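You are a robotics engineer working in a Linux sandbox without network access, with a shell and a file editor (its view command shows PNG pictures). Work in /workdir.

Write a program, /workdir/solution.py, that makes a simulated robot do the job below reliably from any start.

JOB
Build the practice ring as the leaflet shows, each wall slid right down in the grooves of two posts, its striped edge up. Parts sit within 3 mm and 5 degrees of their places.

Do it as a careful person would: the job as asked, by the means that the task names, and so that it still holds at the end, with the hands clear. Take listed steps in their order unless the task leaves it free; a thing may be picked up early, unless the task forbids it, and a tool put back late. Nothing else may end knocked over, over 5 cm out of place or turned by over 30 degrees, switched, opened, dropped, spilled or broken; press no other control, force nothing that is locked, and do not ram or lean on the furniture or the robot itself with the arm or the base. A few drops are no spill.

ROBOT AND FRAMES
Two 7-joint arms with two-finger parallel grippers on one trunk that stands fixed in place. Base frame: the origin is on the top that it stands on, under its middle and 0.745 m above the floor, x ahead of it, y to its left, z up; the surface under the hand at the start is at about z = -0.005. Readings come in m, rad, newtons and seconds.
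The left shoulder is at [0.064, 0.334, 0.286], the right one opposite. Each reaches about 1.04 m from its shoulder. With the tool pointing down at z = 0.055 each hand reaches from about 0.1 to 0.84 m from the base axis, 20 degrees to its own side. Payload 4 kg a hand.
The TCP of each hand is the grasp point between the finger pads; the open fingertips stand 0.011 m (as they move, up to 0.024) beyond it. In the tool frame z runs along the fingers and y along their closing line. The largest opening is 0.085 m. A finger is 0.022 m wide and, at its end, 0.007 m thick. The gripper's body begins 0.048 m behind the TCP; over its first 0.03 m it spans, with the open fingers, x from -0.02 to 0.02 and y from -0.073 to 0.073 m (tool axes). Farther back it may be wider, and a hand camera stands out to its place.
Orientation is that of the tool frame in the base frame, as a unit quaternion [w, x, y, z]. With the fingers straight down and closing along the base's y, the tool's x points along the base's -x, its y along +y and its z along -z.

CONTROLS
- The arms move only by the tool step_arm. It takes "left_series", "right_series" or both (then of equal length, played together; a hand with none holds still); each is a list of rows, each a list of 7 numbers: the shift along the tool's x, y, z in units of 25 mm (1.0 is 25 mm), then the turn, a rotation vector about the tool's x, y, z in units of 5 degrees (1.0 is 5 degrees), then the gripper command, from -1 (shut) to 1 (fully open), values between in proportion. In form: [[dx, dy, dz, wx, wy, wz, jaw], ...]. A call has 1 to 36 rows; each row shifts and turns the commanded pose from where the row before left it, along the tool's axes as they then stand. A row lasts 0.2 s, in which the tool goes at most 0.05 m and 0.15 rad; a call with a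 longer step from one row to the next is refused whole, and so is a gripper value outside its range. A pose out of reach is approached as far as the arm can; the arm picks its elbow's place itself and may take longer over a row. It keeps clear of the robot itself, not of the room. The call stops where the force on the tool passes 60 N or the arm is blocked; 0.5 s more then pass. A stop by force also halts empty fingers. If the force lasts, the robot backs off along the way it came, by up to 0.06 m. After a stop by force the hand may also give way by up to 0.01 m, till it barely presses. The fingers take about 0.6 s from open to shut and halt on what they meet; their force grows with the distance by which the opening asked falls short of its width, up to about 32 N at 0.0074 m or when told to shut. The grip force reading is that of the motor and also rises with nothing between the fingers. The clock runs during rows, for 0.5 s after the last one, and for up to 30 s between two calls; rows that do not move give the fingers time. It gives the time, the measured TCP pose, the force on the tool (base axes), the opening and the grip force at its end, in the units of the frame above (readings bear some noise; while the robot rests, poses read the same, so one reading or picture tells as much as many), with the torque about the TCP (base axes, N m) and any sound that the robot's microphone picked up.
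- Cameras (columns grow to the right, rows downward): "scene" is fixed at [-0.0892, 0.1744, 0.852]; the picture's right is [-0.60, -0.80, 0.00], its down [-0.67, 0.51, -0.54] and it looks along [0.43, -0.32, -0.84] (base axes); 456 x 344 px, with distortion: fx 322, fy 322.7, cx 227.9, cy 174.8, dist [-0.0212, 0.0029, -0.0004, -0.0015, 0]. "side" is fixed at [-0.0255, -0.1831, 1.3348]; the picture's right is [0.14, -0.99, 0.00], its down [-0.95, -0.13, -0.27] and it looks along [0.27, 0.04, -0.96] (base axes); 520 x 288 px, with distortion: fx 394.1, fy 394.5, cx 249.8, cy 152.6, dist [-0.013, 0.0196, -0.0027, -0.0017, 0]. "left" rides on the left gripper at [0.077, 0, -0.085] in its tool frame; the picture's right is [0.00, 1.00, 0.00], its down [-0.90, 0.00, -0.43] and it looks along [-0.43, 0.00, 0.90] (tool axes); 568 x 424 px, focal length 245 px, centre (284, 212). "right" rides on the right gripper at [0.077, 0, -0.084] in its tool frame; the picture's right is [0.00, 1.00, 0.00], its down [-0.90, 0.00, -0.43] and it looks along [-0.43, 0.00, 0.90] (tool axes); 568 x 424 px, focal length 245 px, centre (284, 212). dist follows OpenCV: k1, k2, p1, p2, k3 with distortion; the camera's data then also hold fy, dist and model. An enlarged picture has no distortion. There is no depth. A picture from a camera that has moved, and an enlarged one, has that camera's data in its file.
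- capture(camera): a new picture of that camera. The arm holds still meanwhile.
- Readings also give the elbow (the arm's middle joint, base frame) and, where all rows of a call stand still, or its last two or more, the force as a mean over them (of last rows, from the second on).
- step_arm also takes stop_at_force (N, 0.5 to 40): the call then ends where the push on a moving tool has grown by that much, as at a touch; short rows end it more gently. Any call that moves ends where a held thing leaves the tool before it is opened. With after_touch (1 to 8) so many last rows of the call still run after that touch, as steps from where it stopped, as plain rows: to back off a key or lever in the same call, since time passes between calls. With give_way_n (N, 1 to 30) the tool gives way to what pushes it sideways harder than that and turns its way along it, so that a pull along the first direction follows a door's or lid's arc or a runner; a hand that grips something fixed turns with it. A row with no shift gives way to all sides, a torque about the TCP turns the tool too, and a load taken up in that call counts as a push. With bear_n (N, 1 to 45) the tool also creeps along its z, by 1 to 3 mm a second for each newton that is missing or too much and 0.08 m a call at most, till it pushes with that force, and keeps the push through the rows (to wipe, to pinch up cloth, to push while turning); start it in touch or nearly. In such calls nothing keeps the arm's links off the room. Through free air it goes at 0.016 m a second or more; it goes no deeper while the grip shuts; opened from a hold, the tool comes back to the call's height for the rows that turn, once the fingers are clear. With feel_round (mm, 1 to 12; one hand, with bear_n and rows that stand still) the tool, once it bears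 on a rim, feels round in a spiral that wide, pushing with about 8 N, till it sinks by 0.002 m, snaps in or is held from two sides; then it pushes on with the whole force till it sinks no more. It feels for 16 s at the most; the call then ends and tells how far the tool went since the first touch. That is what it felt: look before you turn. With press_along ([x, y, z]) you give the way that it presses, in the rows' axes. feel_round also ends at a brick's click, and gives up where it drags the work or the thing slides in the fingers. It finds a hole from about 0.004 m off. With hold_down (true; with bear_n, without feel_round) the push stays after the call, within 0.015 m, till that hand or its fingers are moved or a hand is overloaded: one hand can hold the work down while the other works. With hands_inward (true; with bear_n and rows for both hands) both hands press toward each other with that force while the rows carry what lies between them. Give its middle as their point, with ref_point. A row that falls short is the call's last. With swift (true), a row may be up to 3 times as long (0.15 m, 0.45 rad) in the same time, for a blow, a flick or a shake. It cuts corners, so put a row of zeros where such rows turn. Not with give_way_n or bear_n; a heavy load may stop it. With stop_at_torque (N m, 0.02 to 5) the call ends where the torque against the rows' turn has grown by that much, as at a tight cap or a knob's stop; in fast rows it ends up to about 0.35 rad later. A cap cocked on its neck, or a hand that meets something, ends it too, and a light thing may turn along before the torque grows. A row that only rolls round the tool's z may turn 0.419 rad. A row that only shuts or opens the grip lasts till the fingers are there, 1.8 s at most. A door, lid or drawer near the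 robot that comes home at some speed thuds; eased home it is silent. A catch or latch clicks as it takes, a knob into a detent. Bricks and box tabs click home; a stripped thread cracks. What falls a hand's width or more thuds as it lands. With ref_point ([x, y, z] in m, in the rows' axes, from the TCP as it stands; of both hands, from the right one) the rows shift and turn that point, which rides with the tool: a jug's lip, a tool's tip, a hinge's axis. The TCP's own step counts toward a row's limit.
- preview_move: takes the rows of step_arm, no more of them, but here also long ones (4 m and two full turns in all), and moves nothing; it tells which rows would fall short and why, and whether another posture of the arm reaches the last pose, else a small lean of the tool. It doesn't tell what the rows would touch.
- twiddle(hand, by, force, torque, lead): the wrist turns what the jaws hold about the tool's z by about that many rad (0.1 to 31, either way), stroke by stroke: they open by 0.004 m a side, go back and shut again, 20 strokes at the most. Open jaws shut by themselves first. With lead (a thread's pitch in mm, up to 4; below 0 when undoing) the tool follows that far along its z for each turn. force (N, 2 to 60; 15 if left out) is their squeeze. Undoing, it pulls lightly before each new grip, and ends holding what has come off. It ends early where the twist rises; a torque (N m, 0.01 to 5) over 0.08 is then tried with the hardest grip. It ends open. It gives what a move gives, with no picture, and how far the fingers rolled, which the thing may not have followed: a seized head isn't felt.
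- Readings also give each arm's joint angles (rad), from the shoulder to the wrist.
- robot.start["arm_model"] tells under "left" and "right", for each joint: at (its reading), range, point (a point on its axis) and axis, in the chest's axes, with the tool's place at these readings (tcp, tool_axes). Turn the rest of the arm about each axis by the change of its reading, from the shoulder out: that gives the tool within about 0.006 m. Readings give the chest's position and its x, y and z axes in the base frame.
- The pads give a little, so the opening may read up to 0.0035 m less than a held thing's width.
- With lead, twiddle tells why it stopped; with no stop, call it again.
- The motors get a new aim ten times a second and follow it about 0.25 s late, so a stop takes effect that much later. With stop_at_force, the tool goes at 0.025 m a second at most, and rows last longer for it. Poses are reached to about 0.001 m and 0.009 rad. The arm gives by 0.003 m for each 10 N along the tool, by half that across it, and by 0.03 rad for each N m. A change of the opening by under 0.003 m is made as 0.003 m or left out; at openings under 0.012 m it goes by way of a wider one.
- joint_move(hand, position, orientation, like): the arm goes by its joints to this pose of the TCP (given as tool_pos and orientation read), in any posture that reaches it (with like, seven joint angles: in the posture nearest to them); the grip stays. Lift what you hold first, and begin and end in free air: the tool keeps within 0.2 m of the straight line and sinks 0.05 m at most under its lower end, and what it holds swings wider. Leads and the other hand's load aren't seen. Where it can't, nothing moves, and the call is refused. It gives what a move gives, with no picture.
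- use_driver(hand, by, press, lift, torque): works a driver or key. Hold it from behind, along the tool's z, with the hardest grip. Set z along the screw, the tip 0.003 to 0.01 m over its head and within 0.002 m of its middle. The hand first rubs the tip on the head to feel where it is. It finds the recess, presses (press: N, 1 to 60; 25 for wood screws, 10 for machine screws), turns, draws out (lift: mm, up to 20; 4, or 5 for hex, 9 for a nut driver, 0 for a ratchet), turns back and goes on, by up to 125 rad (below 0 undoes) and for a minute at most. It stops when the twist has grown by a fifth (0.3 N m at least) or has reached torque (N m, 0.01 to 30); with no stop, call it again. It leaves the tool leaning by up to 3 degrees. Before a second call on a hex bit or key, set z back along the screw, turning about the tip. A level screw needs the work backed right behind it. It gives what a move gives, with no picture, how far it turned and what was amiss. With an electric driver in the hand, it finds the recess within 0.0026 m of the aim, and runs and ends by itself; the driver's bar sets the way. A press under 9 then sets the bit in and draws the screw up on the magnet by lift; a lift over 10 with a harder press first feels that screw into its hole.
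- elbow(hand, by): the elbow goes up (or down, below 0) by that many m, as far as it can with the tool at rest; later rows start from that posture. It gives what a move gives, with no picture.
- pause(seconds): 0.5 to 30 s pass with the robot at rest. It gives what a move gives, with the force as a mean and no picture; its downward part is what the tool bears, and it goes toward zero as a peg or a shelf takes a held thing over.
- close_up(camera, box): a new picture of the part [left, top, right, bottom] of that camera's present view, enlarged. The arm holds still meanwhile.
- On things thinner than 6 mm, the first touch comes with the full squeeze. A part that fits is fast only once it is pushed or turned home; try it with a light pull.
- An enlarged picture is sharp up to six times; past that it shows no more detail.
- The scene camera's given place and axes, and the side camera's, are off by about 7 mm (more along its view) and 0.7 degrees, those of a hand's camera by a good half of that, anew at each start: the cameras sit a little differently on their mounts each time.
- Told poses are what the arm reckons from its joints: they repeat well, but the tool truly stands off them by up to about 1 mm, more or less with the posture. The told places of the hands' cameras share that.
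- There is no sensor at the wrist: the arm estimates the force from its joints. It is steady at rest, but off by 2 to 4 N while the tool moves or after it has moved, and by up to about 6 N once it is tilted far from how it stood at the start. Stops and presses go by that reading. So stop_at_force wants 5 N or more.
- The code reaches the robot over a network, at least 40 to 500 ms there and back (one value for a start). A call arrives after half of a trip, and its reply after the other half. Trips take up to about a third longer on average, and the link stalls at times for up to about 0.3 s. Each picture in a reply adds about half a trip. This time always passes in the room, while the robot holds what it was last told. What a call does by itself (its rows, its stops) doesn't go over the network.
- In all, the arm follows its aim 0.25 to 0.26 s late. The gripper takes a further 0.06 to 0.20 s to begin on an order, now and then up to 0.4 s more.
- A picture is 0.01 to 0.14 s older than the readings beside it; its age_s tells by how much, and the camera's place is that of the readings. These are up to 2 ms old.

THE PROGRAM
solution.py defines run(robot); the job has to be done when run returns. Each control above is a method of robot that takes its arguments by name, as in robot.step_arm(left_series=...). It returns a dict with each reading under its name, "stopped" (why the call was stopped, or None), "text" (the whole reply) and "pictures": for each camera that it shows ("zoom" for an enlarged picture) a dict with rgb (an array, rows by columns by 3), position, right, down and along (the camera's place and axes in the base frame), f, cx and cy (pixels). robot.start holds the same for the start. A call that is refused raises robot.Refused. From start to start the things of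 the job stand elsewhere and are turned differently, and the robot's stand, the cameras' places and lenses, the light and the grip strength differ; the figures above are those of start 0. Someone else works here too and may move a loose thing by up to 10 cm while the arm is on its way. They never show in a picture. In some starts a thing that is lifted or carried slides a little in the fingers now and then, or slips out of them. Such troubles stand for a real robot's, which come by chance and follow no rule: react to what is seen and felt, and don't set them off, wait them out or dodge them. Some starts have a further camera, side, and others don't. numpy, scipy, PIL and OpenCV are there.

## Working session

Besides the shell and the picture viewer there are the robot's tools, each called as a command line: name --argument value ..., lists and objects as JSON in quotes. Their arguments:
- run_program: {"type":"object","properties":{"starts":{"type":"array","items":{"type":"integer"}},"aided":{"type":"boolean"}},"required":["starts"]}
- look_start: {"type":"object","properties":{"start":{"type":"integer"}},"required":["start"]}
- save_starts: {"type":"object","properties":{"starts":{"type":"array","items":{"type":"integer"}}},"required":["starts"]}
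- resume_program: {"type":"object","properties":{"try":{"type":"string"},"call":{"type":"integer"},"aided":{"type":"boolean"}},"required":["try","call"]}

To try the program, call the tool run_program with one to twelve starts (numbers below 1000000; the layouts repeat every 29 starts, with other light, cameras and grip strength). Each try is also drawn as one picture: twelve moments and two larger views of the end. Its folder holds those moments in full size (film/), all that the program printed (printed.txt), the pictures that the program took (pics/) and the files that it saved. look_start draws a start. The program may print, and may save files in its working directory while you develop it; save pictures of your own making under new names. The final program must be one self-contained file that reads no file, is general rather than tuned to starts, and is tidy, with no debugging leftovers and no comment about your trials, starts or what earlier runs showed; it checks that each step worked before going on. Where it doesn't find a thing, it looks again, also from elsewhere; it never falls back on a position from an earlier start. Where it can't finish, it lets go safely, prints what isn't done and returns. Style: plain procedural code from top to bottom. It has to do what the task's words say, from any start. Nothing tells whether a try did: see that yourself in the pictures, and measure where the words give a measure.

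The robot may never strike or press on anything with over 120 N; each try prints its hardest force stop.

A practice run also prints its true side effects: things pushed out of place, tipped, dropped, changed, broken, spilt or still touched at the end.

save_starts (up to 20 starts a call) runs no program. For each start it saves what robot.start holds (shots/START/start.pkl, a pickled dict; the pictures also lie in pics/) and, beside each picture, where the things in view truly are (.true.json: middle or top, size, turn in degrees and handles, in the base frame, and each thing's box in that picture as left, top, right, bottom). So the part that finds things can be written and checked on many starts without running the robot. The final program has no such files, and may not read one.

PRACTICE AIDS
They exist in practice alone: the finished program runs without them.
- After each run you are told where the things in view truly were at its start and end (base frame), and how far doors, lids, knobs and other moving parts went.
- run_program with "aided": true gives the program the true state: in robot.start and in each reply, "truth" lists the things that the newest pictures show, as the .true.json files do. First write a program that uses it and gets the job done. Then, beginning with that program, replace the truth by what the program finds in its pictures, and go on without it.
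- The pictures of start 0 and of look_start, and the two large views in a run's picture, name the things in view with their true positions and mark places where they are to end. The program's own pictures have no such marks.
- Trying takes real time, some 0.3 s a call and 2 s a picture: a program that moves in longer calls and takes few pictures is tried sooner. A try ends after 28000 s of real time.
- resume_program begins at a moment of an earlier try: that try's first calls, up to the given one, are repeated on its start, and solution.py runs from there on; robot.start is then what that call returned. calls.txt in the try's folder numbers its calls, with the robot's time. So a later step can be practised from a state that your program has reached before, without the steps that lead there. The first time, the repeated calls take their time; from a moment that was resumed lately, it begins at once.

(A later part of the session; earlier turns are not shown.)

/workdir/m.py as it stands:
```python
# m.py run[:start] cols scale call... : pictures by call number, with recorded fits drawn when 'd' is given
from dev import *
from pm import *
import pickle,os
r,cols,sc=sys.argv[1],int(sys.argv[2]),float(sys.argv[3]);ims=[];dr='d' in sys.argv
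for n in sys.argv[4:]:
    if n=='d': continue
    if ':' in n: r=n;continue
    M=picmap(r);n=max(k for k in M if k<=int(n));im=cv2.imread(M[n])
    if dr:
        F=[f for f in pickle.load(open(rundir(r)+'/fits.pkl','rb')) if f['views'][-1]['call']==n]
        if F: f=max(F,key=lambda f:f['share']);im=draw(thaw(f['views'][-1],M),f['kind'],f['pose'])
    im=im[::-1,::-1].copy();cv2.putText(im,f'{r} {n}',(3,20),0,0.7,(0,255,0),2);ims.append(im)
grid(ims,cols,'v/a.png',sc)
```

run_program --starts '[1028,2002,2003,2005,2006,2007,2008,2009,2015,2019,2021,2029]'

```text
start 1028: the program ran to its end; ended at 1481 s after 933 calls; force stops 0; side effects: none; picture: runs/026_start1028/film.png
truly, at the start (base frame, m): practice ring board middle [0.335, -0.132, 0.014], turned -106.0 degrees; corner post middle [0.162, 0.05, 0.031], turned -127.0 degrees; ring wall middle [0.281, -0.348, 0.034], turned 17.0 degrees; corner post middle [0.372, 0.2, 0.031], turned -146.0 degrees; ring wall middle [0.291, -0.382, 0.034], turned 17.0 degrees; corner post middle [0.197, 0.009, 0.031], turned -94.0 degrees; ring wall middle [0.302, -0.416, 0.034], turned 17.0 degrees; corner post middle [0.293, 0.154, 0.031], turned -58.0 degrees; ring wall middle [0.313, -0.451, 0.034], turned 17.0 degrees; pit lid middle [0.408, 0.098, 0.002], turned -157.0 degrees; small yellow tyre middle [0.495, 0.109, 0.001], turned 163.0 degrees; leaflet middle [0.591, -0.197, 0.126], turned -103.0 degrees; wall holder middle [0.297, -0.399, 0.007], turned -73.0 degrees; steel thumb nut middle [0.456, 0.214, 0.001], turned 78.0 degrees; white gear middle [0.399, 0.257, 0.002], turned -102.0 degrees; steel thumb nut middle [0.468, 0.267, 0.001], turned 78.0 degrees
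truly, at the end (base frame, m): practice ring board middle [0.335, -0.132, 0.014], turned -106.0 degrees; corner post middle [0.212, -0.202, 0.035], turned -16.0 degrees; ring wall middle [0.362, -0.035, 0.04], turned 164.0 degrees; corner post middle [0.459, -0.063, 0.035], turned 163.0 degrees; ring wall middle [0.307, -0.229, 0.04], turned -16.0 degrees; corner post middle [0.267, -0.008, 0.035], turned -106.0 degrees; ring wall middle [0.431, -0.159, 0.04], turned -106.0 degrees; corner post middle [0.404, -0.256, 0.035], turned 75.0 degrees; ring wall middle [0.239, -0.105, 0.04], turned 74.0 degrees; pit lid middle [0.388, -0.147, 0.006], turned 164.0 degrees; small yellow tyre middle [0.352, -0.075, 0.019], turned 58.0 degrees
The lid slipped out of the fingers and has to be found again.
The lid slipped out of the fingers and has to be found again.
The post slipped out of the fingers and has to be found again.
The post slipped out of the fingers and has to be found again.
The ring is built.

start 2002: the program ran to its end; ended at 1590 s after 887 calls; force stops 0; side effects: none; picture: runs/026_start2002/film.png
truly, at the start (base frame, m): practice ring board middle [0.223, 0.075, 0.015], turned -77.0 degrees; corner post middle [-0.028, 0.27, 0.032], turned 26.0 degrees; ring wall middle [0.279, -0.123, 0.035], turned -10.0 degrees; corner post middle [0.061, 0.227, 0.032], turned -116.0 degrees; ring wall middle [0.273, -0.158, 0.035], turned -10.0 degrees; corner post middle [0.165, 0.243, 0.032], turned 167.0 degrees; ring wall middle [0.267, -0.193, 0.035], turned -10.0 degrees; corner post middle [0.192, 0.352, 0.032], turned -156.0 degrees; ring wall middle [0.261, -0.229, 0.035], turned -10.0 degrees; pit lid middle [0.254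, 0.308, 0.003], turned -149.0 degrees; small yellow tyre middle [0.252, 0.403, 0.002], turned 178.0 degrees; leaflet middle [0.474, 0.126, 0.127], turned -73.0 degrees; wall holder middle [0.27, -0.176, 0.008], turned -100.0 degrees; steel thumb nut middle [0.195, 0.443, 0.002], turned 103.0 degrees
truly, at the end (base frame, m): practice ring board middle [0.223, 0.075, 0.015], turned -78.0 degrees; corner post middle [0.299, 0.194, 0.036], turned -169.0 degrees; ring wall middle [0.201, 0.173, 0.041], turned 12.0 degrees; corner post middle [0.147, -0.044, 0.036], turned 13.0 degrees; ring wall middle [0.125, 0.053, 0.041], turned 102.0 degrees; corner post middle [0.104, 0.151, 0.036], turned -77.0 degrees; ring wall middle [0.321, 0.095, 0.041], turned 102.0 degrees; corner post middle [0.342, -0.002, 0.036], turned 102.0 degrees; ring wall middle [0.245, -0.023, 0.041], turned 12.0 degrees; pit lid middle [0.277, 0.086, 0.007], turned -168.0 degrees; small yellow tyre middle [0.21, 0.133, 0.02], turned -53.0 degrees
The post slipped out of the fingers and has to be found again.
The ring is built.

start 2003: the program ran to its end; ended at 951 s after 574 calls; force stops 0; side effects: none; picture: runs/026_start2003/film.png
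truly, at the start (base frame, m): practice ring board middle [0.285, 0.021, 0.019], turned -99.0 degrees; corner post middle [0.072, 0.236, 0.036], turned -177.0 degrees; ring wall middle [0.309, -0.189, 0.039], turned 22.0 degrees; corner post middle [0.017, 0.215, 0.036], turned -177.0 degrees; ring wall middle [0.322, -0.223, 0.039], turned 22.0 degrees; corner post middle [0.023, 0.123, 0.036], turned 66.0 degrees; ring wall middle [0.336, -0.256, 0.039], turned 22.0 degrees; corner post middle [0.268, 0.205, 0.036], turned -49.0 degrees; ring wall middle [0.35, -0.289, 0.039], turned 22.0 degrees; pit lid middle [0.337, 0.21, 0.007], turned -98.0 degrees; small yellow tyre middle [0.143, 0.285, 0.006], turned -146.0 degrees; leaflet middle [0.544, 0.015, 0.132], turned -89.0 degrees; wall holder middle [0.329, -0.239, 0.012], turned -68.0 degrees
truly, at the end (base frame, m): practice ring board middle [0.285, 0.021, 0.019], turned -99.0 degrees; corner post middle [0.368, -0.093, 0.04], turned 81.0 degrees; ring wall middle [0.301, 0.12, 0.045], turned 171.0 degrees; corner post middle [0.203, 0.136, 0.04], turned -99.0 degrees; ring wall middle [0.384, 0.005, 0.045], turned 81.0 degrees; corner post middle [0.17, -0.061, 0.04], turned -9.0 degrees; ring wall middle [0.269, -0.077, 0.045], turned 171.0 degrees; corner post middle [0.4, 0.104, 0.04], turned 171.0 degrees; ring wall middle [0.187, 0.037, 0.045], turned 81.0 degrees; pit lid middle [0.34, 0.013, 0.011], turned 171.0 degrees; small yellow tyre middle [0.295, 0.081, 0.024], turned 116.0 degrees
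The ring is built.

start 2005: the program ran to its end; ended at 1075 s after 609 calls; force stops 0; side effects: none; picture: runs/026_start2005/film.png
truly, at the start (base frame, m): practice ring board middle [0.289, -0.019, 0.017], turned -102.0 degrees; corner post middle [0.245, 0.171, 0.034], turned -47.0 degrees; ring wall middle [0.282, -0.226, 0.037], turned -3.0 degrees; corner post middle [0.329, 0.3, 0.034], turned -6.0 degrees; ring wall middle [0.28, -0.262, 0.037], turned -3.0 degrees; corner post middle [0.423, 0.156, 0.034], turned 2.0 degrees; ring wall middle [0.279, -0.298, 0.037], turned -3.0 degrees; corner post middle [0.316, 0.166, 0.034], turned 55.0 degrees; ring wall middle [0.277, -0.334, 0.037], turned -3.0 degrees; pit lid middle [0.37, 0.223, 0.005], turned 32.0 degrees; small yellow tyre middle [0.17, 0.247, 0.004], turned -104.0 degrees; leaflet middle [0.584, -0.018, 0.129], turned -97.0 degrees; wall holder middle [0.28, -0.28, 0.01], turned -93.0 degrees
truly, at the end (base frame, m): practice ring board middle [0.289, -0.019, 0.017], turned -102.0 degrees; corner post middle [0.407, 0.059, 0.038], turned 168.0 degrees; ring wall middle [0.309, 0.08, 0.043], turned 168.0 degrees; corner post middle [0.17, -0.095, 0.038], turned -12.0 degrees; ring wall middle [0.191, 0.003, 0.043], turned 78.0 degrees; corner post middle [0.366, -0.138, 0.038], turned 78.0 degrees; ring wall middle [0.387, -0.039, 0.043], turned -102.0 degrees; corner post middle [0.212, 0.1, 0.038], turned -102.0 degrees; ring wall middle [0.267, -0.116, 0.043], turned -12.0 degrees; pit lid middle [0.342, -0.031, 0.009], turned 78.0 degrees; small yellow tyre middle [0.302, 0.04, 0.022], turned -177.0 degrees
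The ring is built.

start 2006: the program ran to its end; ended at 1130 s after 607 calls; force stops 0; side effects: none; picture: runs/026_start2006/film.png
truly, at the start (base frame, m): practice ring board middle [0.44, -0.444, 0.018], turned -135.0 degrees; corner post middle [0.233, -0.395, 0.035], turned -31.0 degrees; ring wall middle [0.566, -0.613, 0.038], turned 19.0 degrees; corner post middle [0.223, -0.332, 0.035], turned 130.0 degrees; ring wall middle [0.578, -0.647, 0.038], turned 19.0 degrees; corner post middle [0.338, -0.27, 0.035], turned -27.0 degrees; ring wall middle [0.589, -0.681, 0.038], turned 19.0 degrees; corner post middle [0.282, -0.256, 0.035], turned -31.0 degrees; ring wall middle [0.601, -0.715, 0.038], turned 19.0 degrees; pit lid middle [0.439, -0.19, 0.006], turned -50.0 degrees; small yellow tyre middle [0.458, -0.075, 0.005], turned 15.0 degrees; steel thumb nut middle [0.352, -0.07, 0.005], turned 128.0 degrees; steel thumb nut middle [0.318, -0.027, 0.005], turned 128.0 degrees; white gear middle [0.283, -0.087, 0.006], turned -52.0 degrees; blue gear middle [0.22, -0.136, 0.006], turned -12.0 degrees; leaflet middle [0.381, 0.206, 0.131], turned -52.0 degrees
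truly, at the end (base frame, m): practice ring board middle [0.44, -0.444, 0.018], turned -135.0 degrees; corner post middle [0.582, -0.445, 0.039], turned 135.0 degrees; ring wall middle [0.512, -0.372, 0.044], turned 135.0 degrees; corner post middle [0.441, -0.302, 0.039], turned -135.0 degrees; ring wall middle [0.37, -0.372, 0.044], turned -135.0 degrees; corner post middle [0.44, -0.585, 0.039], turned 45.0 degrees; ring wall middle [0.369, -0.513, 0.044], turned 135.0 degrees; corner post middle [0.299, -0.442, 0.039], turned -45.0 degrees; ring wall middle [0.512, -0.514, 0.044], turned 45.0 degrees; pit lid middle [0.479, -0.483, 0.01], turned -135.0 degrees; small yellow tyre middle [0.484, -0.401, 0.023], turned -30.0 degrees
The wall didn't go home and has to be gripped anew.
The ring is built.

start 2007: the program ran to its end; ended at 878 s after 530 calls; force stops 0; side effects: none; picture: runs/026_start2007/film.png
truly, at the start (base frame, m): practice ring board middle [0.406, -0.451, 0.017], turned 123.0 degrees; corner post middle [0.277, -0.345, 0.034], turned -54.0 degrees; ring wall middle [0.552, -0.597, 0.037], turned 0.0 degrees; corner post middle [0.349, -0.231, 0.034], turned -150.0 degrees; ring wall middle [0.552, -0.633, 0.037], turned 0.0 degrees; corner post middle [0.449, -0.24, 0.034], turned 62.0 degrees; ring wall middle [0.552, -0.669, 0.037], turned 0.0 degrees; corner post middle [0.268, -0.153, 0.034], turned -107.0 degrees; ring wall middle [0.552, -0.705, 0.037], turned 0.0 degrees; pit lid middle [0.404, -0.194, 0.005], turned -107.0 degrees; small yellow tyre middle [0.334, -0.297, 0.004], turned -96.0 degrees; leaflet middle [0.625, -0.218, 0.129], turned -70.0 degrees; leaflet middle [0.414, 0.214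, 0.129], turned -60.0 degrees; steel thumb nut middle [0.347, -0.057, 0.004], turned 120.0 degrees; steel thumb nut middle [0.319, -0.009, 0.004], turned 120.0 degrees; wall holder middle [0.552, -0.651, 0.01], turned -90.0 degrees
truly, at the end (base frame, m): practice ring board middle [0.406, -0.451, 0.017], turned 123.0 degrees; corner post middle [0.268, -0.421, 0.038], turned -57.0 degrees; ring wall middle [0.321, -0.505, 0.043], turned -57.0 degrees; corner post middle [0.436, -0.313, 0.038], turned -147.0 degrees; ring wall middle [0.461, -0.535, 0.043], turned -147.0 degrees; corner post middle [0.376, -0.59, 0.038], turned 32.0 degrees; ring wall middle [0.491, -0.397, 0.043], turned 123.0 degrees; corner post middle [0.545, -0.481, 0.038], turned 122.0 degrees; ring wall middle [0.352, -0.367, 0.043], turned 33.0 degrees; pit lid middle [0.36, -0.481, 0.009], turned 33.0 degrees; small yellow tyre middle [0.439, -0.502, 0.022], turned 57.0 degrees
The ring is built.

start 2008: the program ran to its end; ended at 802 s after 492 calls; force stops 0; side effects: none; picture: runs/026_start2008/film.png
truly, at the start (base frame, m): practice ring board middle [0.298, -0.032, 0.016], turned -93.0 degrees; corner post middle [0.229, 0.186, 0.033], turned -106.0 degrees; ring wall middle [0.328, -0.249, 0.036], turned -13.0 degrees; corner post middle [0.086, 0.135, 0.033], turned 29.0 degrees; ring wall middle [0.32, -0.284, 0.036], turned -13.0 degrees; corner post middle [0.306, 0.225, 0.033], turned 74.0 degrees; ring wall middle [0.313, -0.319, 0.036], turned -13.0 degrees; corner post middle [0.17, 0.208, 0.033], turned 130.0 degrees; ring wall middle [0.305, -0.355, 0.036], turned -13.0 degrees; pit lid middle [0.388, 0.174, 0.004], turned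 -55.0 degrees; small yellow tyre middle [0.314, 0.164, 0.003], turned 144.0 degrees; leaflet middle [0.572, 0.031, 0.128], turned -83.0 degrees; wall holder middle [0.317, -0.302, 0.009], turned -103.0 degrees
truly, at the end (base frame, m): practice ring board middle [0.298, -0.032, 0.016], turned -93.0 degrees; corner post middle [0.202, 0.073, 0.037], turned -92.0 degrees; ring wall middle [0.293, -0.132, 0.042], turned -3.0 degrees; corner post middle [0.402, 0.064, 0.037], turned 177.0 degrees; ring wall middle [0.198, -0.027, 0.042], turned 87.0 degrees; corner post middle [0.193, -0.128, 0.037], turned -3.0 degrees; ring wall middle [0.302, 0.069, 0.042], turned 177.0 degrees; corner post middle [0.393, -0.137, 0.037], turned 89.0 degrees; ring wall middle [0.397, -0.036, 0.042], turned -93.0 degrees; pit lid middle [0.353, -0.035, 0.008], turned -93.0 degrees; small yellow tyre middle [0.3, 0.028, 0.021], turned 141.0 degrees
The ring is built.

start 2009: the program ran to its end; ended at 1034 s after 513 calls; force stops 0; side effects: none; picture: runs/026_start2009/film.png
truly, at the start (base frame, m): practice ring board middle [0.517, -0.448, 0.019], turned -153.0 degrees; corner post middle [0.215, -0.35, 0.036], turned -153.0 degrees; ring wall middle [0.551, -0.678, 0.039], turned 48.0 degrees; corner post middle [0.284, -0.385, 0.036], turned -87.0 degrees; ring wall middle [0.578, -0.702, 0.039], turned 48.0 degrees; corner post middle [0.42, -0.279, 0.036], turned -143.0 degrees; ring wall middle [0.605, -0.726, 0.039], turned 48.0 degrees; corner post middle [0.368, -0.274, 0.036], turned -157.0 degrees; ring wall middle [0.631, -0.751, 0.039], turned 48.0 degrees; pit lid middle [0.451, -0.208, 0.007], turned 97.0 degrees; small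 yellow tyre middle [0.316, -0.25, 0.006], turned -170.0 degrees; steel thumb nut middle [0.339, -0.068, 0.006], turned 121.0 degrees; steel thumb nut middle [0.368, -0.115, 0.006], turned 121.0 degrees; leaflet middle [0.429, 0.157, 0.131], turned -59.0 degrees; white gear middle [0.297, -0.123, 0.007], turned -59.0 degrees; wall holder middle [0.591, -0.714, 0.012], turned -42.0 degrees
truly, at the end (base frame, m): practice ring board middle [0.517, -0.448, 0.019], turned -153.0 degrees; corner post middle [0.474, -0.582, 0.04], turned 27.0 degrees; ring wall middle [0.563, -0.537, 0.045], turned 27.0 degrees; corner post middle [0.561, -0.314, 0.04], turned -153.0 degrees; ring wall middle [0.472, -0.359, 0.045], turned -153.0 degrees; corner post middle [0.652, -0.492, 0.04], turned 118.0 degrees; ring wall middle [0.607, -0.403, 0.045], turned -63.0 degrees; corner post middle [0.383, -0.404, 0.04], turned -63.0 degrees; ring wall middle [0.429, -0.493, 0.045], turned -63.0 degrees; pit lid middle [0.542, -0.497, 0.011], turned -153.0 degrees; small yellow tyre middle [0.571, -0.421, 0.024], turned 41.0 degrees
The lid slipped out of the fingers and has to be found again.
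The ring is built.

start 2015: the program ran to its end; ended at 918 s after 576 calls; force stops 0; side effects: none; picture: runs/026_start2015/film.png
truly, at the start (base frame, m): practice ring board middle [0.243, -0.007, 0.013], turned 83.0 degrees; corner post middle [0.247, 0.199, 0.03], turned 14.0 degrees; ring wall middle [0.296, -0.209, 0.033], turned 15.0 degrees; corner post middle [0.32, 0.175, 0.03], turned 144.0 degrees; ring wall middle [0.306, -0.244, 0.033], turned 15.0 degrees; corner post middle [0.195, 0.203, 0.03], turned -70.0 degrees; ring wall middle [0.315, -0.279, 0.033], turned 15.0 degrees; corner post middle [0.403, 0.223, 0.03], turned 39.0 degrees; ring wall middle [0.324, -0.314, 0.033], turned 15.0 degrees; pit lid middle [0.443, 0.141, 0.001], turned 143.0 degrees; small yellow tyre middle [0.51, 0.256, 0.0], turned -1.0 degrees; leaflet middle [0.592, -0.034, 0.126], turned -92.0 degrees; wall holder middle [0.31, -0.261, 0.006], turned -75.0 degrees
truly, at the end (base frame, m): practice ring board middle [0.243, -0.007, 0.013], turned 83.0 degrees; corner post middle [0.329, -0.12, 0.034], turned 83.0 degrees; ring wall middle [0.229, -0.107, 0.039], turned -7.0 degrees; corner post middle [0.355, 0.078, 0.034], turned 172.0 degrees; ring wall middle [0.256, 0.091, 0.039], turned 173.0 degrees; corner post middle [0.157, 0.104, 0.034], turned -97.0 degrees; ring wall middle [0.342, -0.021, 0.039], turned -98.0 degrees; corner post middle [0.13, -0.094, 0.034], turned -7.0 degrees; ring wall middle [0.143, 0.005, 0.039], turned 82.0 degrees; pit lid middle [0.188, 0.0, 0.005], turned -8.0 degrees; small yellow tyre middle [0.234, -0.067, 0.018], turned 141.0 degrees
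The ring is built.

start 2019: the program ran to its end; ended at 834 s after 508 calls; force stops 0; side effects: none; picture: runs/026_start2019/film.png
truly, at the start (base frame, m): practice ring board middle [0.252, 0.123, 0.012], turned -9.0 degrees; corner post middle [0.271, 0.287, 0.029], turned 126.0 degrees; ring wall middle [0.293, -0.104, 0.032], turned -17.0 degrees; corner post middle [0.236, 0.342, 0.029], turned 23.0 degrees; ring wall middle [0.282, -0.138, 0.032], turned -17.0 degrees; corner post middle [0.405, 0.295, 0.029], turned -124.0 degrees; ring wall middle [0.272, -0.172, 0.032], turned -17.0 degrees; corner post middle [0.354, 0.278, 0.029], turned 29.0 degrees; ring wall middle [0.261, -0.207, 0.032], turned -17.0 degrees; pit lid middle [0.459, 0.269, 0.0], turned -77.0 degrees; small yellow tyre middle [0.422, 0.065, -0.001], turned 112.0 degrees; leaflet middle [0.608, 0.067, 0.125], turned -103.0 degrees; wall holder middle [0.277, -0.155, 0.005], turned -107.0 degrees
truly, at the end (base frame, m): practice ring board middle [0.252, 0.123, 0.012], turned -9.0 degrees; corner post middle [0.169, 0.238, 0.033], turned -99.0 degrees; ring wall middle [0.154, 0.139, 0.038], turned -99.0 degrees; corner post middle [0.335, 0.007, 0.033], turned 81.0 degrees; ring wall middle [0.269, 0.222, 0.038], turned 171.0 degrees; corner post middle [0.367, 0.205, 0.033], turned 171.0 degrees; ring wall middle [0.351, 0.106, 0.038], turned -99.0 degrees; corner post middle [0.137, 0.04, 0.033], turned -9.0 degrees; ring wall middle [0.236, 0.023, 0.038], turned -9.0 degrees; pit lid middle [0.261, 0.177, 0.004], turned -100.0 degrees; small yellow tyre middle [0.193, 0.132, 0.017], turned 103.0 degrees
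The ring is built.

start 2021: the program ran to its end; ended at 1183 s after 645 calls; force stops 0; side effects: none; picture: runs/026_start2021/film.png
truly, at the start (base frame, m): practice ring board middle [0.241, -0.086, 0.019], turned 173.0 degrees; corner post middle [0.172, 0.159, 0.036], turned -64.0 degrees; ring wall middle [0.227, -0.276, 0.039], turned 2.0 degrees; corner post middle [0.236, 0.133, 0.036], turned -68.0 degrees; ring wall middle [0.228, -0.312, 0.039], turned 2.0 degrees; corner post middle [0.361, 0.097, 0.036], turned -150.0 degrees; ring wall middle [0.229, -0.348, 0.039], turned 2.0 degrees; corner post middle [0.432, 0.201, 0.036], turned 121.0 degrees; ring wall middle [0.23, -0.384, 0.039], turned 2.0 degrees; pit lid middle [0.444, 0.12, 0.007], turned -112.0 degrees; small yellow tyre middle [0.115, 0.137, 0.006], turned -98.0 degrees; leaflet middle [0.488, -0.2, 0.131], turned -97.0 degrees; wall holder middle [0.229, -0.33, 0.012], turned -88.0 degrees; steel thumb nut middle [0.428, 0.264, 0.006], turned 82.0 degrees
truly, at the end (base frame, m): practice ring board middle [0.241, -0.085, 0.019], turned 173.0 degrees; corner post middle [0.352, 0.002, 0.04], turned 173.0 degrees; ring wall middle [0.253, 0.014, 0.045], turned 173.0 degrees; corner post middle [0.328, -0.197, 0.04], turned 83.0 degrees; ring wall middle [0.142, -0.074, 0.045], turned -97.0 degrees; corner post middle [0.154, 0.026, 0.04], turned -97.0 degrees; ring wall middle [0.229, -0.185, 0.045], turned 173.0 degrees; corner post middle [0.13, -0.173, 0.04], turned -7.0 degrees; ring wall middle [0.34, -0.098, 0.045], turned 83.0 degrees; pit lid middle [0.234, -0.14, 0.011], turned 83.0 degrees; small yellow tyre middle [0.301, -0.092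, 0.024], turned 75.0 degrees
The wall slipped out of the fingers and has to be found again.
The ring is built.

start 2029: the program ran to its end; ended at 921 s after 562 calls; force stops 0; side effects: none; picture: runs/026_start2029/film.png
truly, at the start (base frame, m): practice ring board middle [0.294, -0.094, 0.016], turned 113.0 degrees; corner post middle [0.171, 0.057, 0.033], turned -118.0 degrees; ring wall middle [0.418, -0.273, 0.036], turned 21.0 degrees; corner post middle [0.075, 0.155, 0.033], turned 148.0 degrees; ring wall middle [0.431, -0.307, 0.036], turned 21.0 degrees; corner post middle [0.293, 0.088, 0.033], turned -172.0 degrees; ring wall middle [0.444, -0.34, 0.036], turned 21.0 degrees; corner post middle [0.214, 0.136, 0.033], turned 168.0 degrees; ring wall middle [0.457, -0.374, 0.036], turned 21.0 degrees; pit lid middle [0.348, 0.149, 0.004], turned -49.0 degrees; small yellow tyre middle [0.378, 0.235, 0.003], turned 171.0 degrees; leaflet middle [0.605, -0.051, 0.128], turned -81.0 degrees; wall holder middle [0.437, -0.323, 0.009], turned -69.0 degrees
truly, at the end (base frame, m): practice ring board middle [0.294, -0.094, 0.016], turned 113.0 degrees; corner post middle [0.347, 0.038, 0.037], turned -156.0 degrees; ring wall middle [0.202, -0.133, 0.042], turned 113.0 degrees; corner post middle [0.163, -0.041, 0.037], turned -66.0 degrees; ring wall middle [0.255, -0.002, 0.042], turned 23.0 degrees; corner post middle [0.242, -0.225, 0.037], turned 23.0 degrees; ring wall middle [0.386, -0.054, 0.042], turned -67.0 degrees; corner post middle [0.426, -0.146, 0.037], turned 113.0 degrees; ring wall middle [0.334, -0.186, 0.042], turned 23.0 degrees; pit lid middle [0.243, -0.116, 0.008], turned 23.0 degrees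; small yellow tyre middle [0.317, -0.149, 0.021], turned -81.0 degrees
The lid slipped out of the fingers and has to be found again.
The ring is built.
```

```bash
cd /workdir; python3 rs.py 026 7 | cut -c1-150; echo; grep -n "bring\|sight wall\|PLAN wall\|short" runs/026_start2006/log.txt | awk -F: '{print $2}' | awk '$1>330' | cut -c1-150
```

```text
== 1028 ipped out of the fingers and has to be found again.
The ring is built. | plans 16 calls 924
   252 LOST lid [0.341 -0.125 0.107]
   309 LOST lid [0.351 -0.111 0.107]
   362 held 1.000 [0 0.01 -6.35 -0.13 0 0.01]
   420 LOST post [0.245 -0.002 0.136]
   476 PLAN post None pass left 7.656 [168.8 -6.45 3.87 74.67 -58.86 -56.6] [-0 17 -35 47 47 -81]
   495 PLAN pass post 1 right 2.519 [360 0 164.8 60.06 0 -0.18]
   586 held 0.900 [0.08 -1.4 -11.51 -1.03 -0.31 -0.09]
== 2002 ipped out of the fingers and has to be found again.
The ring is built. | plans 20 calls 882
   203 sight tyre 0.000 [0 0 0 0 -0 0]
   380 held 0.840 [0.01 -2.13 -2.55 -0.14 0.32 -0.01]
   388 PLAN post None left 14.622 [-27.92 270.2 31.65 -0.02 0.01 25.98] [-0 -16 39 -99 99 44]
   421 held 0.950 [0.23 2.26 -1.08 -0.47 -0.23 0.03]
   457 LOST post [0.286 0.147 0.136]
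   521 PLAN post None pass right 13.132 [332 212.9 4.38 -18.43 117.7 -117.6] [0 -8 0 -90 -0 0]
   540 PLAN pass None left 12.580 [280 0 179.9 6.68 -139 18.34]
== 2003 The ring is built. | plans 11 calls 570
   192 sight tyre 0.000 [0 0 0 0 0 0]
== 2005 The ring is built. | plans 10 calls 605
   283 held 1.000 [-0.01 0.5 -4.3 4.81 0.01 0.07]
   309 held 0.840 [0.85 -0.02 2.21 0 0.22 0]
== 2006 The wall didn't go home and has to be gripped anew.
The ring is built. | plans 11 calls 602
== 2007 The ring is built. | plans 10 calls 525
   298 held 0.970 [0.99 0.03 -1.26 0 0.9 -0.04]
== 2008 The ring is built. | plans 10 calls 487
== 2009 ipped out of the fingers and has to be found again.
The ring is built. | plans 12 calls 509
   129 LOST lid [0.503 -0.294 0.113]
   211 sight tyre 0.000 [-0 0 0 -0 -0 -0]
== 2015 The ring is built. | plans 12 calls 571
   187 sight tyre 0.000 [0 -0 0 -0 0 -0]
   250 sight tyre 0.000 [-0 0 0 -0 0 -0]
   502 sight wall 0.000 [0 0 -0 0 -0 0]
== 2019 The ring is built. | plans 10 calls 503
== 2021 ipped out of the fingers and has to be found again.
The ring is built. | plans 13 calls 640
   216 sight tyre 0.000 [0 -0 0 0 -0 0]
   262 sight tyre 0.000 [0 -0 0 -0 0 -0]
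   536 LOST wall [0.231 -0.384 0.104]
== 2029 ipped out of the fingers and has to be found again.
The ring is built. | plans 11 calls 558
   166 LOST lid [0.346 0.149 0.11]
   313 held 0.940 [-0.96 0.15 -1.13 -0.21 -0.65 -0.04]

 348  622.0 bring [100 -100 40] off [0.18 0.09 0.19 -0.21 -0.01 -0.1] [0.9 0.5 0.8 -0.11 -0.05 0.13]
 349  624.4 bring [100 -100 33.5] off [-0.09 -0.08 -0.11 -0.21 -0.01 -0.1] [-0.1 0.2 -0.6 -0.11 -0.12 0.06]
 350  626.6 bring [100 -100 21] off [-0.18 -0.19 2.39 -0.35 -0.07 -0.09] [-0.9 0.2 6.7 -0.17 -0.17 0.16]
 374  666.3 bring [-100 100 40] off [-0.44 0.21 0.03 0.08 0.27 -0.22] [-0.5 0.8 0.8 -0.15 -0.19 -0.1]
 375  668.7 bring [-100 100 33.5] off [-0.23 0.02 0.02 -0.07 0.33 -0.2] [-0.1 -0.6 1.3 0.1 -0.09 0.09]
 376  670.9 bring [-100 100 21] off [-0.62 0.19 1.73 0.08 0.27 -0.22] [0.3 0 3.7 -0.02 0.06 0.09]
 400  709.7 bring [-100 -100 40] off [-0.4 0.02 -0.1 -0.18 -0.13 -0.11] [-0.2 0.4 3.2 0.09 0.04 0.03]
 401  712.1 bring [-100 -100 33.5] off [-0.42 0.38 -0.18 0.11 0.11 -0.1] [-0.1 -0.5 1.4 0.04 -0.04 0.09]
 402  714.5 bring [-100 -100 21] off [-0.61 0.65 1.32 0.21 0.15 -0.09] [-0.7 -1 6.2 0.15 0.08 0.2]
 406  718.4 PLAN wall wall 1 right 0.298 [571.9 -610.3 38.16 -0.01 -0 18.82] [-12 0 25 0 180 0]
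 412  743.9 sight wall 0.911 [1.34 -1 0.37 -0 0 0]
 415  748.5 sight wall 0.880 [0 -0.1 0.41 -0 0 -0.03]
 417  750.5 sight wall 0.762 [0 -0.37 1.49 0.01 0.06 -0.01]
 425  765.1 bring [0 -100 91] off [-0.11 -0.44 0.1 -0.1 -0.09 -0.08] [0 0.6 0.4 -0.21 -0.01 -0.03]
 426  767.5 bring [0 -100 84.5] off [-0.69 -0.62 0.42 -0.08 0.27 -0.08] [0.6 1.1 2.8 -0.5 0.15 -0.15]
 427  771.1 short right the force on the tool changed by as much as was asked [-0.65 0.21 30.97 -0.12 -0.16 -0.19]
 427  771.1 bring [0 -100 26] off [-0.62 -0.23 30.94 -0.12 0.16 -0.19] [-0.7 1 2.2 -0.3 -0.08 0.1]
 435  795.2 short right the force on the tool changed by as much as was asked [-0.84 0.2 7.85 -0.04 -0.21 -0.08]
 447  811.3 PLAN wall wall 1 right 0.318 [577.1 -646.8 39.82 -0.02 -0.01 18.82] [-12 0 25 0 180 0]
 451  829.5 sight wall 1.000 [-0.27 -0.71 -0.17 0 0.01 -0.17]
 454  834.1 sight wall 1.000 [-0.02 -0.77 0.5 -0 0 -0.05]
 456  836.0 sight wall 1.000 [0.18 -0.39 1.32 0.01 0.05 -0.04]
 464  857.1 bring [0 -100 91] off [0.21 0.69 -0.34 -0.07 0.1 0.13] [-0.3 0.2 1 -0.13 -0.01 0.08]
 465  859.6 bring [0 -100 84.5] off [-0.35 0.01 0.15 -0.07 0.1 0.13] [-0.5 1 0.7 -0.21 -0.04 0.11]
 466  865.6 bring [0 -100 26] off [0.44 0.4 3.38 -0.01 -0.05 0.13] [-1 1.3 7.5 -0.27 -0.07 0.28]
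 474  879.3 PLAN wall wall 2 right 0.337 [588.7 -680.9 39.73 -0.02 -0.01 18.82] [-12 0 25 0 180 0]
 479  896.8 sight wall 1.000 [-0.4 -0.86 -0.11 0 0.01 -0.18]
 482  901.4 sight wall 1.000 [0.14 -0.59 0.36 0 0 -0.09]
 484  903.3 sight wall 1.000 [0.19 -0.45 1.26 0.01 0.05 -0.03]
 492  921.1 bring [100 -0 91] off [0.38 -0.28 -0.22 -0 -0.07 -0.12] [-0.6 1.2 1.7 -0.35 -0.23 0.16]
 493  923.5 bring [100 -0 84.5] off [0.02 -0.22 -0.22 -0 -0.07 -0.12] [-1.3 1.5 1.3 -0.47 -0.31 0.14]
 494  929.6 bring [100 -0 26] off [0.05 0.32 4.07 0.1 -0.02 -0.01] [-1 0.7 9.6 -0.02 0.17 0.36]
 501  940.5 PLAN wall wall 4 right 0.348 [564.4 -614.2 39.31 -0.12 0.19 18.66] [-12 0 25 0 180 0]
 507  961.0 sight wall 1.000 [-0.76 -0.47 0.26 0 0 -0.03]
 510  965.5 sight wall 1.000 [0.03 -0.43 0.3 0 0 -0.09]
 512  967.5 sight wall 1.000 [0.06 -0.34 1.23 0.01 0.05 -0]
 519  983.2 bring [-100 0 91] off [0.2 -0.49 0.17 0.04 0.1 -0.24] [0.2 0.7 0.8 -0.26 0.04 0.16]
 520  985.6 bring [-100 0 84.5] off [0.11 -0.41 -0.13 0.04 0.1 -0.24] [-0.4 0.4 1.1 -0.26 -0.13 0.19]
 521  991.6 bring [-100 0 26] off [0.16 -0.3 3.55 -0 0.2 -0.14] [-0.5 0 6.3 -0.16 0.09 0.16]
 529 1005.0 PLAN wall wall 3 right 0.440 [600.5 -714.7 39.08 -0.02 -0.01 18.83] [-12 0 25 0 180 0]
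 535 1017.0 sight wall 1.000 [-0.21 -1.2 0.66 -0 -0 -0.18]
 538 1021.6 sight wall 1.000 [-0.26 -0.36 0.32 0 0 -0.09]
 540 1023.7 sight wall 1.000 [0.27 -0.35 1.16 0.01 0.05 -0.01]
 547 1036.8 bring [0 100 91] off [-0.44 -0.01 0.69 -0.19 0.1 0.14] [0 0.9 0.1 -0.31 -0.04 0.13]
 548 1039.2 bring [0 100 84.5] off [-0.06 0.12 -0.1 -0.08 0.06 0.14] [0.7 0.6 -0.4 -0.11 -0.03 0.07]
 549 1045.2 bring [0 100 26] off [0.15 -0.31 3.62 -0.38 -0.07 0.14] [-0.5 1.2 6.3 -0.25 -0.11 -0.06]
```

```bash
cd /workdir && grep -n "wall" runs/026_start2006/log.txt | head -20 | cut -c1-140; grep -n "wall" runs/026_start2015/log.txt | awk -F: '{print $2}' | awk '$1<140 || ($1>490 && $1<530)'| cut -c1-140; python3 m.py 026:2006 2 1.0 412 415 026:2015 502 d; cat src/70_look.py
```

```text
7:  35   73.0 noted wall [566 -612 38.74 0 0 19.5]
8:  35   73.0 noted wall [588 -680 38.74 0 0 18]
9:  35   73.0 noted wall [574 -648 38.74 0 0 19.5]
10:  35   73.0 noted wall [572 -724 38.74 0 0 19.5]
27: 207  395.0 inspect wall right 1 1.000 [565 -612.7 39.7 0 -0 18.82]
28: 214  409.3 inspect wall right 2 0.880 [571.9 -610.3 38.16 -0.01 -0 18.82]
29: 219  415.8 inspect wall right 1 0.968 [588.5 -681 39.28 -0 -0 18.8]
30: 224  421.1 inspect wall right 2 0.753 [588.7 -680.9 39.73 -0.02 -0.01 18.82]
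31: 229  427.4 inspect wall right 1 0.978 [576.6 -647 39.14 -0 -0 18.81]
32: 234  434.1 inspect wall right 2 0.743 [577.1 -646.8 39.82 -0.02 -0.01 18.82]
33: 239  440.0 inspect wall right 1 0.987 [600.3 -714.8 38.73 -0 -0 18.82]
34: 244  445.8 inspect wall right 2 0.872 [600.5 -714.7 39.08 -0.02 -0.01 18.83]
118: 406  718.4 PLAN wall wall 1 right 0.298 [571.9 -610.3 38.16 -0.01 -0 18.82] [-12 0 25 0 180 0]
119: 412  743.9 sight wall 0.911 [1.34 -1 0.37 -0 0 0]
120: 415  748.5 sight wall 0.880 [0 -0.1 0.41 -0 0 -0.03]
122: 417  750.5 sight wall 0.762 [0 -0.37 1.49 0.01 0.06 -0.01]
129: 442  804.5 inspect wall right 1 1.000 [565.4 -614 35.36 -0.1 0.2 18.64]
130: 447  811.3 inspect wall right 2 0.768 [564.4 -614.2 39.31 -0.12 0.19 18.66]
131: 447  811.3 PLAN wall wall 1 right 0.318 [577.1 -646.8 39.82 -0.02 -0.01 18.82] [-12 0 25 0 180 0]
132: 451  829.5 sight wall 1.000 [-0.27 -0.71 -0.17 0 0.01 -0.17]
  63  111.1 noted wall [296 -210 32.46 0 0 15]
  63  111.1 noted wall [336 -312 32.46 0 0 13.5]
  63  111.1 noted wall [304 -246 32.46 0 0 15]
  63  111.1 noted wall [316 -280 32.46 0 0 15]
 101  157.6 inspect wall left 1 1.000 [297.1 -210.4 33.04 0 0 14.85]
 106  162.8 inspect wall left 2 0.783 [297 -210.4 33.38 -0.01 -0.01 14.84]
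 111  167.4 inspect wall left 1 0.968 [324.5 -314.5 33.11 0 0 14.81]
 117  172.8 inspect wall left 2 0.819 [324.7 -314.5 33.08 -0.02 -0 14.82]
 123  180.3 inspect wall left 1 0.989 [306.2 -245.4 32.96 0 0 14.82]
 128  185.2 inspect wall left 2 0.714 [306.9 -245.1 34.92 -0.01 -0.01 14.82]
 133  190.0 inspect wall left 1 0.989 [315.2 -279.8 32.82 0 0 14.8]
 138  194.3 inspect wall left 2 0.780 [315.2 -279.8 33.03 -0.01 -0.01 14.82]
 497  836.6 sight wall 0.925 [-0.91 1.66 0.32 0 -0 0.02]
 500  840.2 sight wall 0.743 [-0.34 -0.18 0.18 -0 -0 0.09]
 502  841.7 sight wall 0.000 [0 0 -0 0 -0 0]
 520  872.6 misfit wall 3 0.867 [0.06 0 0.56 0 -0.24 0]
# ---------------------------------------------------------------- looking around

def look_at(job, target, distance, hands=None, sight=-UP, earlier=()):
    """Brings a hand's camera over the target, looking about along sight and not as the earlier
    views did. Returns that hand."""
    options, used = [], [unit(target - view["pose"][:3, 3]) for view in earlier]
    points = hand_points(FULL_OPENING)[::3]
    for hand, yaw, pitch, slant, further in itertools.product(sorted(hands or job["calibrated"]), range(0, 360, 30),
                                                              (-35, -15, 5, 25, 45), (-0.42, -0.05), (0, 0.1, 0.2)):
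        pose = tool_down((0, 0, 0), yaw * DEG, pitch * DEG)
        line = pose[:3, :3] @ unit([slant, 0, 1])
        pose = raised(job, shift(*target - (distance + further) * line - apply(pose, CAMERA_PLACE)) @ pose, points)
        cost = reach_cost(job, hand, pose) + 3 * norm(line - sight) + 0.4 * abs(pitch * DEG) + 10 * further
        cost += sum(5 * ramp(-norm(line - other), -0.35, 0) for other in used)
        if cost < 8 and box_distance(robot_boxes(), np.linspace(target, apply(pose, CAMERA_PLACE), 12)[1:]) > 0:
            cost += 4 * crowding(job, apply(pose, points))
            cost += 0.1 * norm(to_vector(inv(job["aim"][hand]) @ pose)[3:]) if hand == job["busy"] else 1
            options.append((cost, hand, pose))
    for cost, hand, pose in sorted(options, key=lambda option: option[0])[:6]:
        job["opening"][hand] = FULL_OPENING
        if cost < 8 and travel(job, hand, pose):
            return hand
    return None


def find_board(job, view, lean=0.01):
    """The board's pose from a search of the whole view, or None."""
    guess = spot_board(view, table_height(job) + BOARD_THICK)
    if job["board"] is not None:
        # The print looks much alike after a quarter turn, so the nearest one counts.
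        turned = yaw_of(inv(job["board"]) @ guess)
        guess = guess @ frame(yaw=wrap(turned, np.pi / 2) - turned)
    return fit_board(view, guess, rough=True, lean=lean)


def set_board(job, board):
    """Notes the board's pose. What sits in it goes along."""
    for part in job["parts"]:
        if part["seated"]:
            part["pose"] = board @ inv(job["board"]) @ part["pose"]
    job["board"] = board


def refit_board(job, hand):
    """Measures the board from where the hand stands. Tells whether it was seen."""
    view = look(job, hand)
    view["open"] *= 1 - silhouette(view, [apply(pose, box_corners(half)) for pose, half, _ in kit_boxes(job)], 0.012)
    board = fit_board(view, job["board"])
    if board is None:
        board = fit_board(view, job["board"], rough=True)
    if board is None:
        board = find_board(job, view)
    log(job, "board", job_debug["board share"], None if board is None else mmdeg(inv(job["board"]) @ board))  #DBG
    if board is not None:
        set_board(job, board)
    return board is not None


def calibrate(job, hand):
    """Looks at the board from several sides to learn how the camera sits. Returns the views."""
    middle = job["board"][:3, 3]
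    outward = middle - SHOULDER[hand]
    views, boards = [], []
    for roll, pitch, distance, aside in ((-130, 0, 0.30, 0), (-65, 20, 0.34, 0.04), (0, 5, 0.42, 0),
                                         (65, -10, 0.28, -0.04), (130, 12, 0.32, 0)):
        pose = tool_down((0, 0, 0), np.arctan2(outward[1], outward[0]) + np.pi + roll * DEG, pitch * DEG)
        pose[:3, 3] = middle - apply(pose, CAMERA_PLACE + [0, aside, 0] + distance * unit([-0.17, 0, 1]))
        if reach_cost(job, hand, pose) < np.inf and travel(job, hand, pose):
            view = look(job, hand)
            board = fit_board(view, job["board"], rough=True, lean=0.03)
            if board is None:
                board = find_board(job, view, lean=0.03)
            if board is not None:
                views.append(view)
                boards.append(board)
    if len(views) < 3:
        return []
    error, board, worst = calibrate_on_board(views, boards)
    log(job, "calibrated", hand, len(views), worst, mmdeg(error), mmdeg(board))  #DBG
    if worst > 8:
        return []
    job["calibrated"].add(hand)
    job["camera error"][hand] = error
    for view in views:
        view["pose"] = view["told"] @ error
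    set_board(job, best_quarter_turn(views, board))
    job["cast"][hand] = colour_cast(views, job["board"])
    for view in views:
        view["hues"] -= job["cast"][hand]
    return views


def zoom_on(job, hand, part, margin=8):
    """An enlarged picture of the part, with what stands before it masked out."""
    view = look_closely(job, hand, solid_of(part), margin)
    eye = view["pose"][:3, 3]
    nearer = [solid_of(other) for other in job["parts"] if other is not part and other["kind"] in ("post", "wall")
              and norm((other["pose"][:3, 3] - eye)[:2]) < norm((part["pose"][:3, 3] - eye)[:2])]
    if part["kind"] != "wall":
        view["open"] *= 1 - silhouette(view, nearer, 0.004)
    return view


def stands_upright(part):
    return part["pose"][2, 2] > 0.995


def settle(kind, views, pose):
    """Of the poses with the same outline, the one that fits the part's markings, and whether it is clear."""
    if kind == "post":
        return orient_post(views, pose)
    options = (pose, pose @ turn(x=np.pi))
    if kind == "lid":
        def green(option):
            top = apply(option, HALF[kind][2] * UP)
            return sum(float(sample(colour_mask(view, "green"), pixels(view, [top]))[0]) - 0.4
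                       for view in views if unit(view["pose"][:3, 3] - top) @ option[:3, 2] > 0.25)
        return max(options, key=green), True
    if kind == "wall":
        striped = [option for option in options[:1 + (len(views) > 2)]
                   if any(shows_stripes(view, option) for view in views)]
        return (striped + [pose])[0], bool(striped)
    pose = max(options, key=lambda option: option[2, 2])
    return pose @ frame(yaw=np.arctan2(pose[2, 1], pose[2, 0]) * (pose[2, 2] < 0.995)), True


def note_slot(job, pose):
    """Takes the pose of a wall that stands in the holder as that of a slot, unless that slot is known."""
    apart = [abs((inv(slot) @ pose)[1, 3]) for slot in job["holder"]]
    others = [slot for slot, gap in zip(job["holder"], apart) if gap > 0.02]
    in_holder = pose[2, 2] > 0.995 and abs(pose[2, 3] - HALF["wall"][2] - HOLDER_FLOOR - table_height(job)) < 4 * MM
    if in_holder and len(others) < 4 and min(apart, default=1) > 3 * MM:
        job["holder"] = others + [pose]


def fit_resting(views, part, upright):
    """The pose of a resting part and the share of its edges that the views bear out."""
    kind = part["kind"]
    if kind == "wall":
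        guesses = [part["pose"] @ shift(x=along * MM) for along in (0, -9, 9, -18, 18, -27, 27)]
    else:
        guesses = [part["pose"] @ frame(yaw=yaw * DEG) for yaw in range(0, 90, 18)]
    if kind == "lid" and not upright:
        guesses = [settle(kind, views, guess)[0] for guess in guesses]
    slack = resting_slack(part["pose"]) if upright else np.repeat([5 * MM, 0.2], 3)
    if len(views) > 1:
        guesses, slack[:3] = [shift(z=up * MM) @ guess for up in (0, -9, 9) for guess in guesses], 5 * MM
    return max((fit_part(views, kind, guess, 6 * MM, slack) for guess in guesses), key=lambda fit: fit[1])


def inspect(job, part):
    """Measures a resting part from close by. Tells whether it is there and is what it seemed."""
    kind, views, wide, hands = part["kind"], [], [], None
    x, y = part["pose"][:2, 1 if kind == "wall" else 2]
    found, sure, upright = None, False, not part.pop("tumbled", False) and stands_upright(part)
    for sight in [-UP, *unit(0.68 * apply(frame(yaw=np.arctan2(y, x)), SIDES) - UP)]:
        hand = look_at(job, part["pose"][:3, 3], 0.26 if kind == "wall" else 0.21, hands, sight, views)
        if hand is None:
            continue
        hands = [hand]
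        views.append(zoom_on(job, hand, part, 20))
        wide.append(look(job, hand))
        update_map(job, wide[-1:])
        if upright or len(views) > 1:
            pose, share = fit_resting(views, part, upright)
            log(job, "inspect", kind, hand, len(views), share, mmdeg(pose))  #DBG
            found, sure = settle(kind, views, pose) if share > (0.75 if len(views) == 1 else 0.6) else (None, False)
            if (sure or share < 0.35) and (upright or len(views) > 2):
                break
    if not (sure or kind == "post" and found is not None):
        return False
    part.update(pose=found, sure=sure, measured=True, real=True)
    if kind == "wall":
        note_slot(job, found)
    update_map(job, wide)
    return True


def parts_of(job, kind):
    return [part for part in job["parts"] if part["kind"] == kind]


def lacking(job, kind):
    return sum(place["kind"] == kind for place in job["places"]) - sum(part["measured"] for part in parts_of(job, kind))


def note_part(job, kind, pose, tumbled=False):
    """Adds a part that may be there, unless one is known at that place."""
    if box_distance([(part["pose"], HALF[kind], 0) for part in parts_of(job, kind)], pose[None, :3, 3]) > 6 * MM:
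        job["parts"].append({"kind": kind, "pose": pose, "tumbled": tumbled,
                             "real": False, "measured": False, "seated": False})
        log(job, "noted", kind, mmdeg(pose))  #DBG


def note_upright(job, views, kind, low, high):
    for pose in spot_walls(job, views, low, high) if kind == "wall" else spot_parts(job, views, kind, low, high):
        note_part(job, kind, pose)


def inspect_noted(job, kind):
    """Measures the parts that need it and drops those that aren't there."""
    for part in parts_of(job, kind):
        if not (part["measured"] or lacking(job, kind) and inspect(job, part)):
            forget(job, part)


def survey(job, spot):
    """Wide views of a spot on the table from several sides."""
    views, hands = [], None
    for sight in SIGHTS:
        hand = look_at(job, np.r_[spot, table_height(job)], 0.38, hands, sight, views)
        if hand:
            hands = [hand]
            views.append(look(job, hand))
    return views


def gather(job, kind):
    """Searches, further and further out, until all parts of this kind are found and measured."""
    inspect_noted(job, kind)
    hand = lacking(job, kind) and look_at(job, job["board"][:3, 3], 0.3)
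    if hand:
        refit_board(job, hand)
    start = job["last seen"].get(kind, job["board"][:2, 3])
    spots = start + ground_grid((-0.44, -0.44), (0.45, 0.45), 0.22, 0).reshape(-1, 3)[:, :2]
    for spot in spots[np.argsort(norm(spots - start, axis=1))]:
        if not lacking(job, kind):
            break
        if spot[0] < -0.05 or clutter_distance(job, np.array([[*spot, 0.2]])) < -0.04:
            continue
        views = survey(job, spot)
        if len(views) < 2:
            continue
        note_upright(job, views, kind, spot - 0.3, spot + 0.3)
        update_map(job, views)
        inspect_noted(job, kind)
        if not lacking(job, kind):
            break
        fallen = spot_fallen_walls(job, views, spot) if kind == "wall" else spot_fallen(job, views, kind, spot)
        for pose in fallen[:4 + lacking(job, kind)]:
            log(job, "fallen", kind, job_debug["scores"])  #DBG
            note_part(job, kind, pose, tumbled=True)
            inspect_noted(job, kind)
        update_map(job, views)
    return not lacking(job, kind)
```

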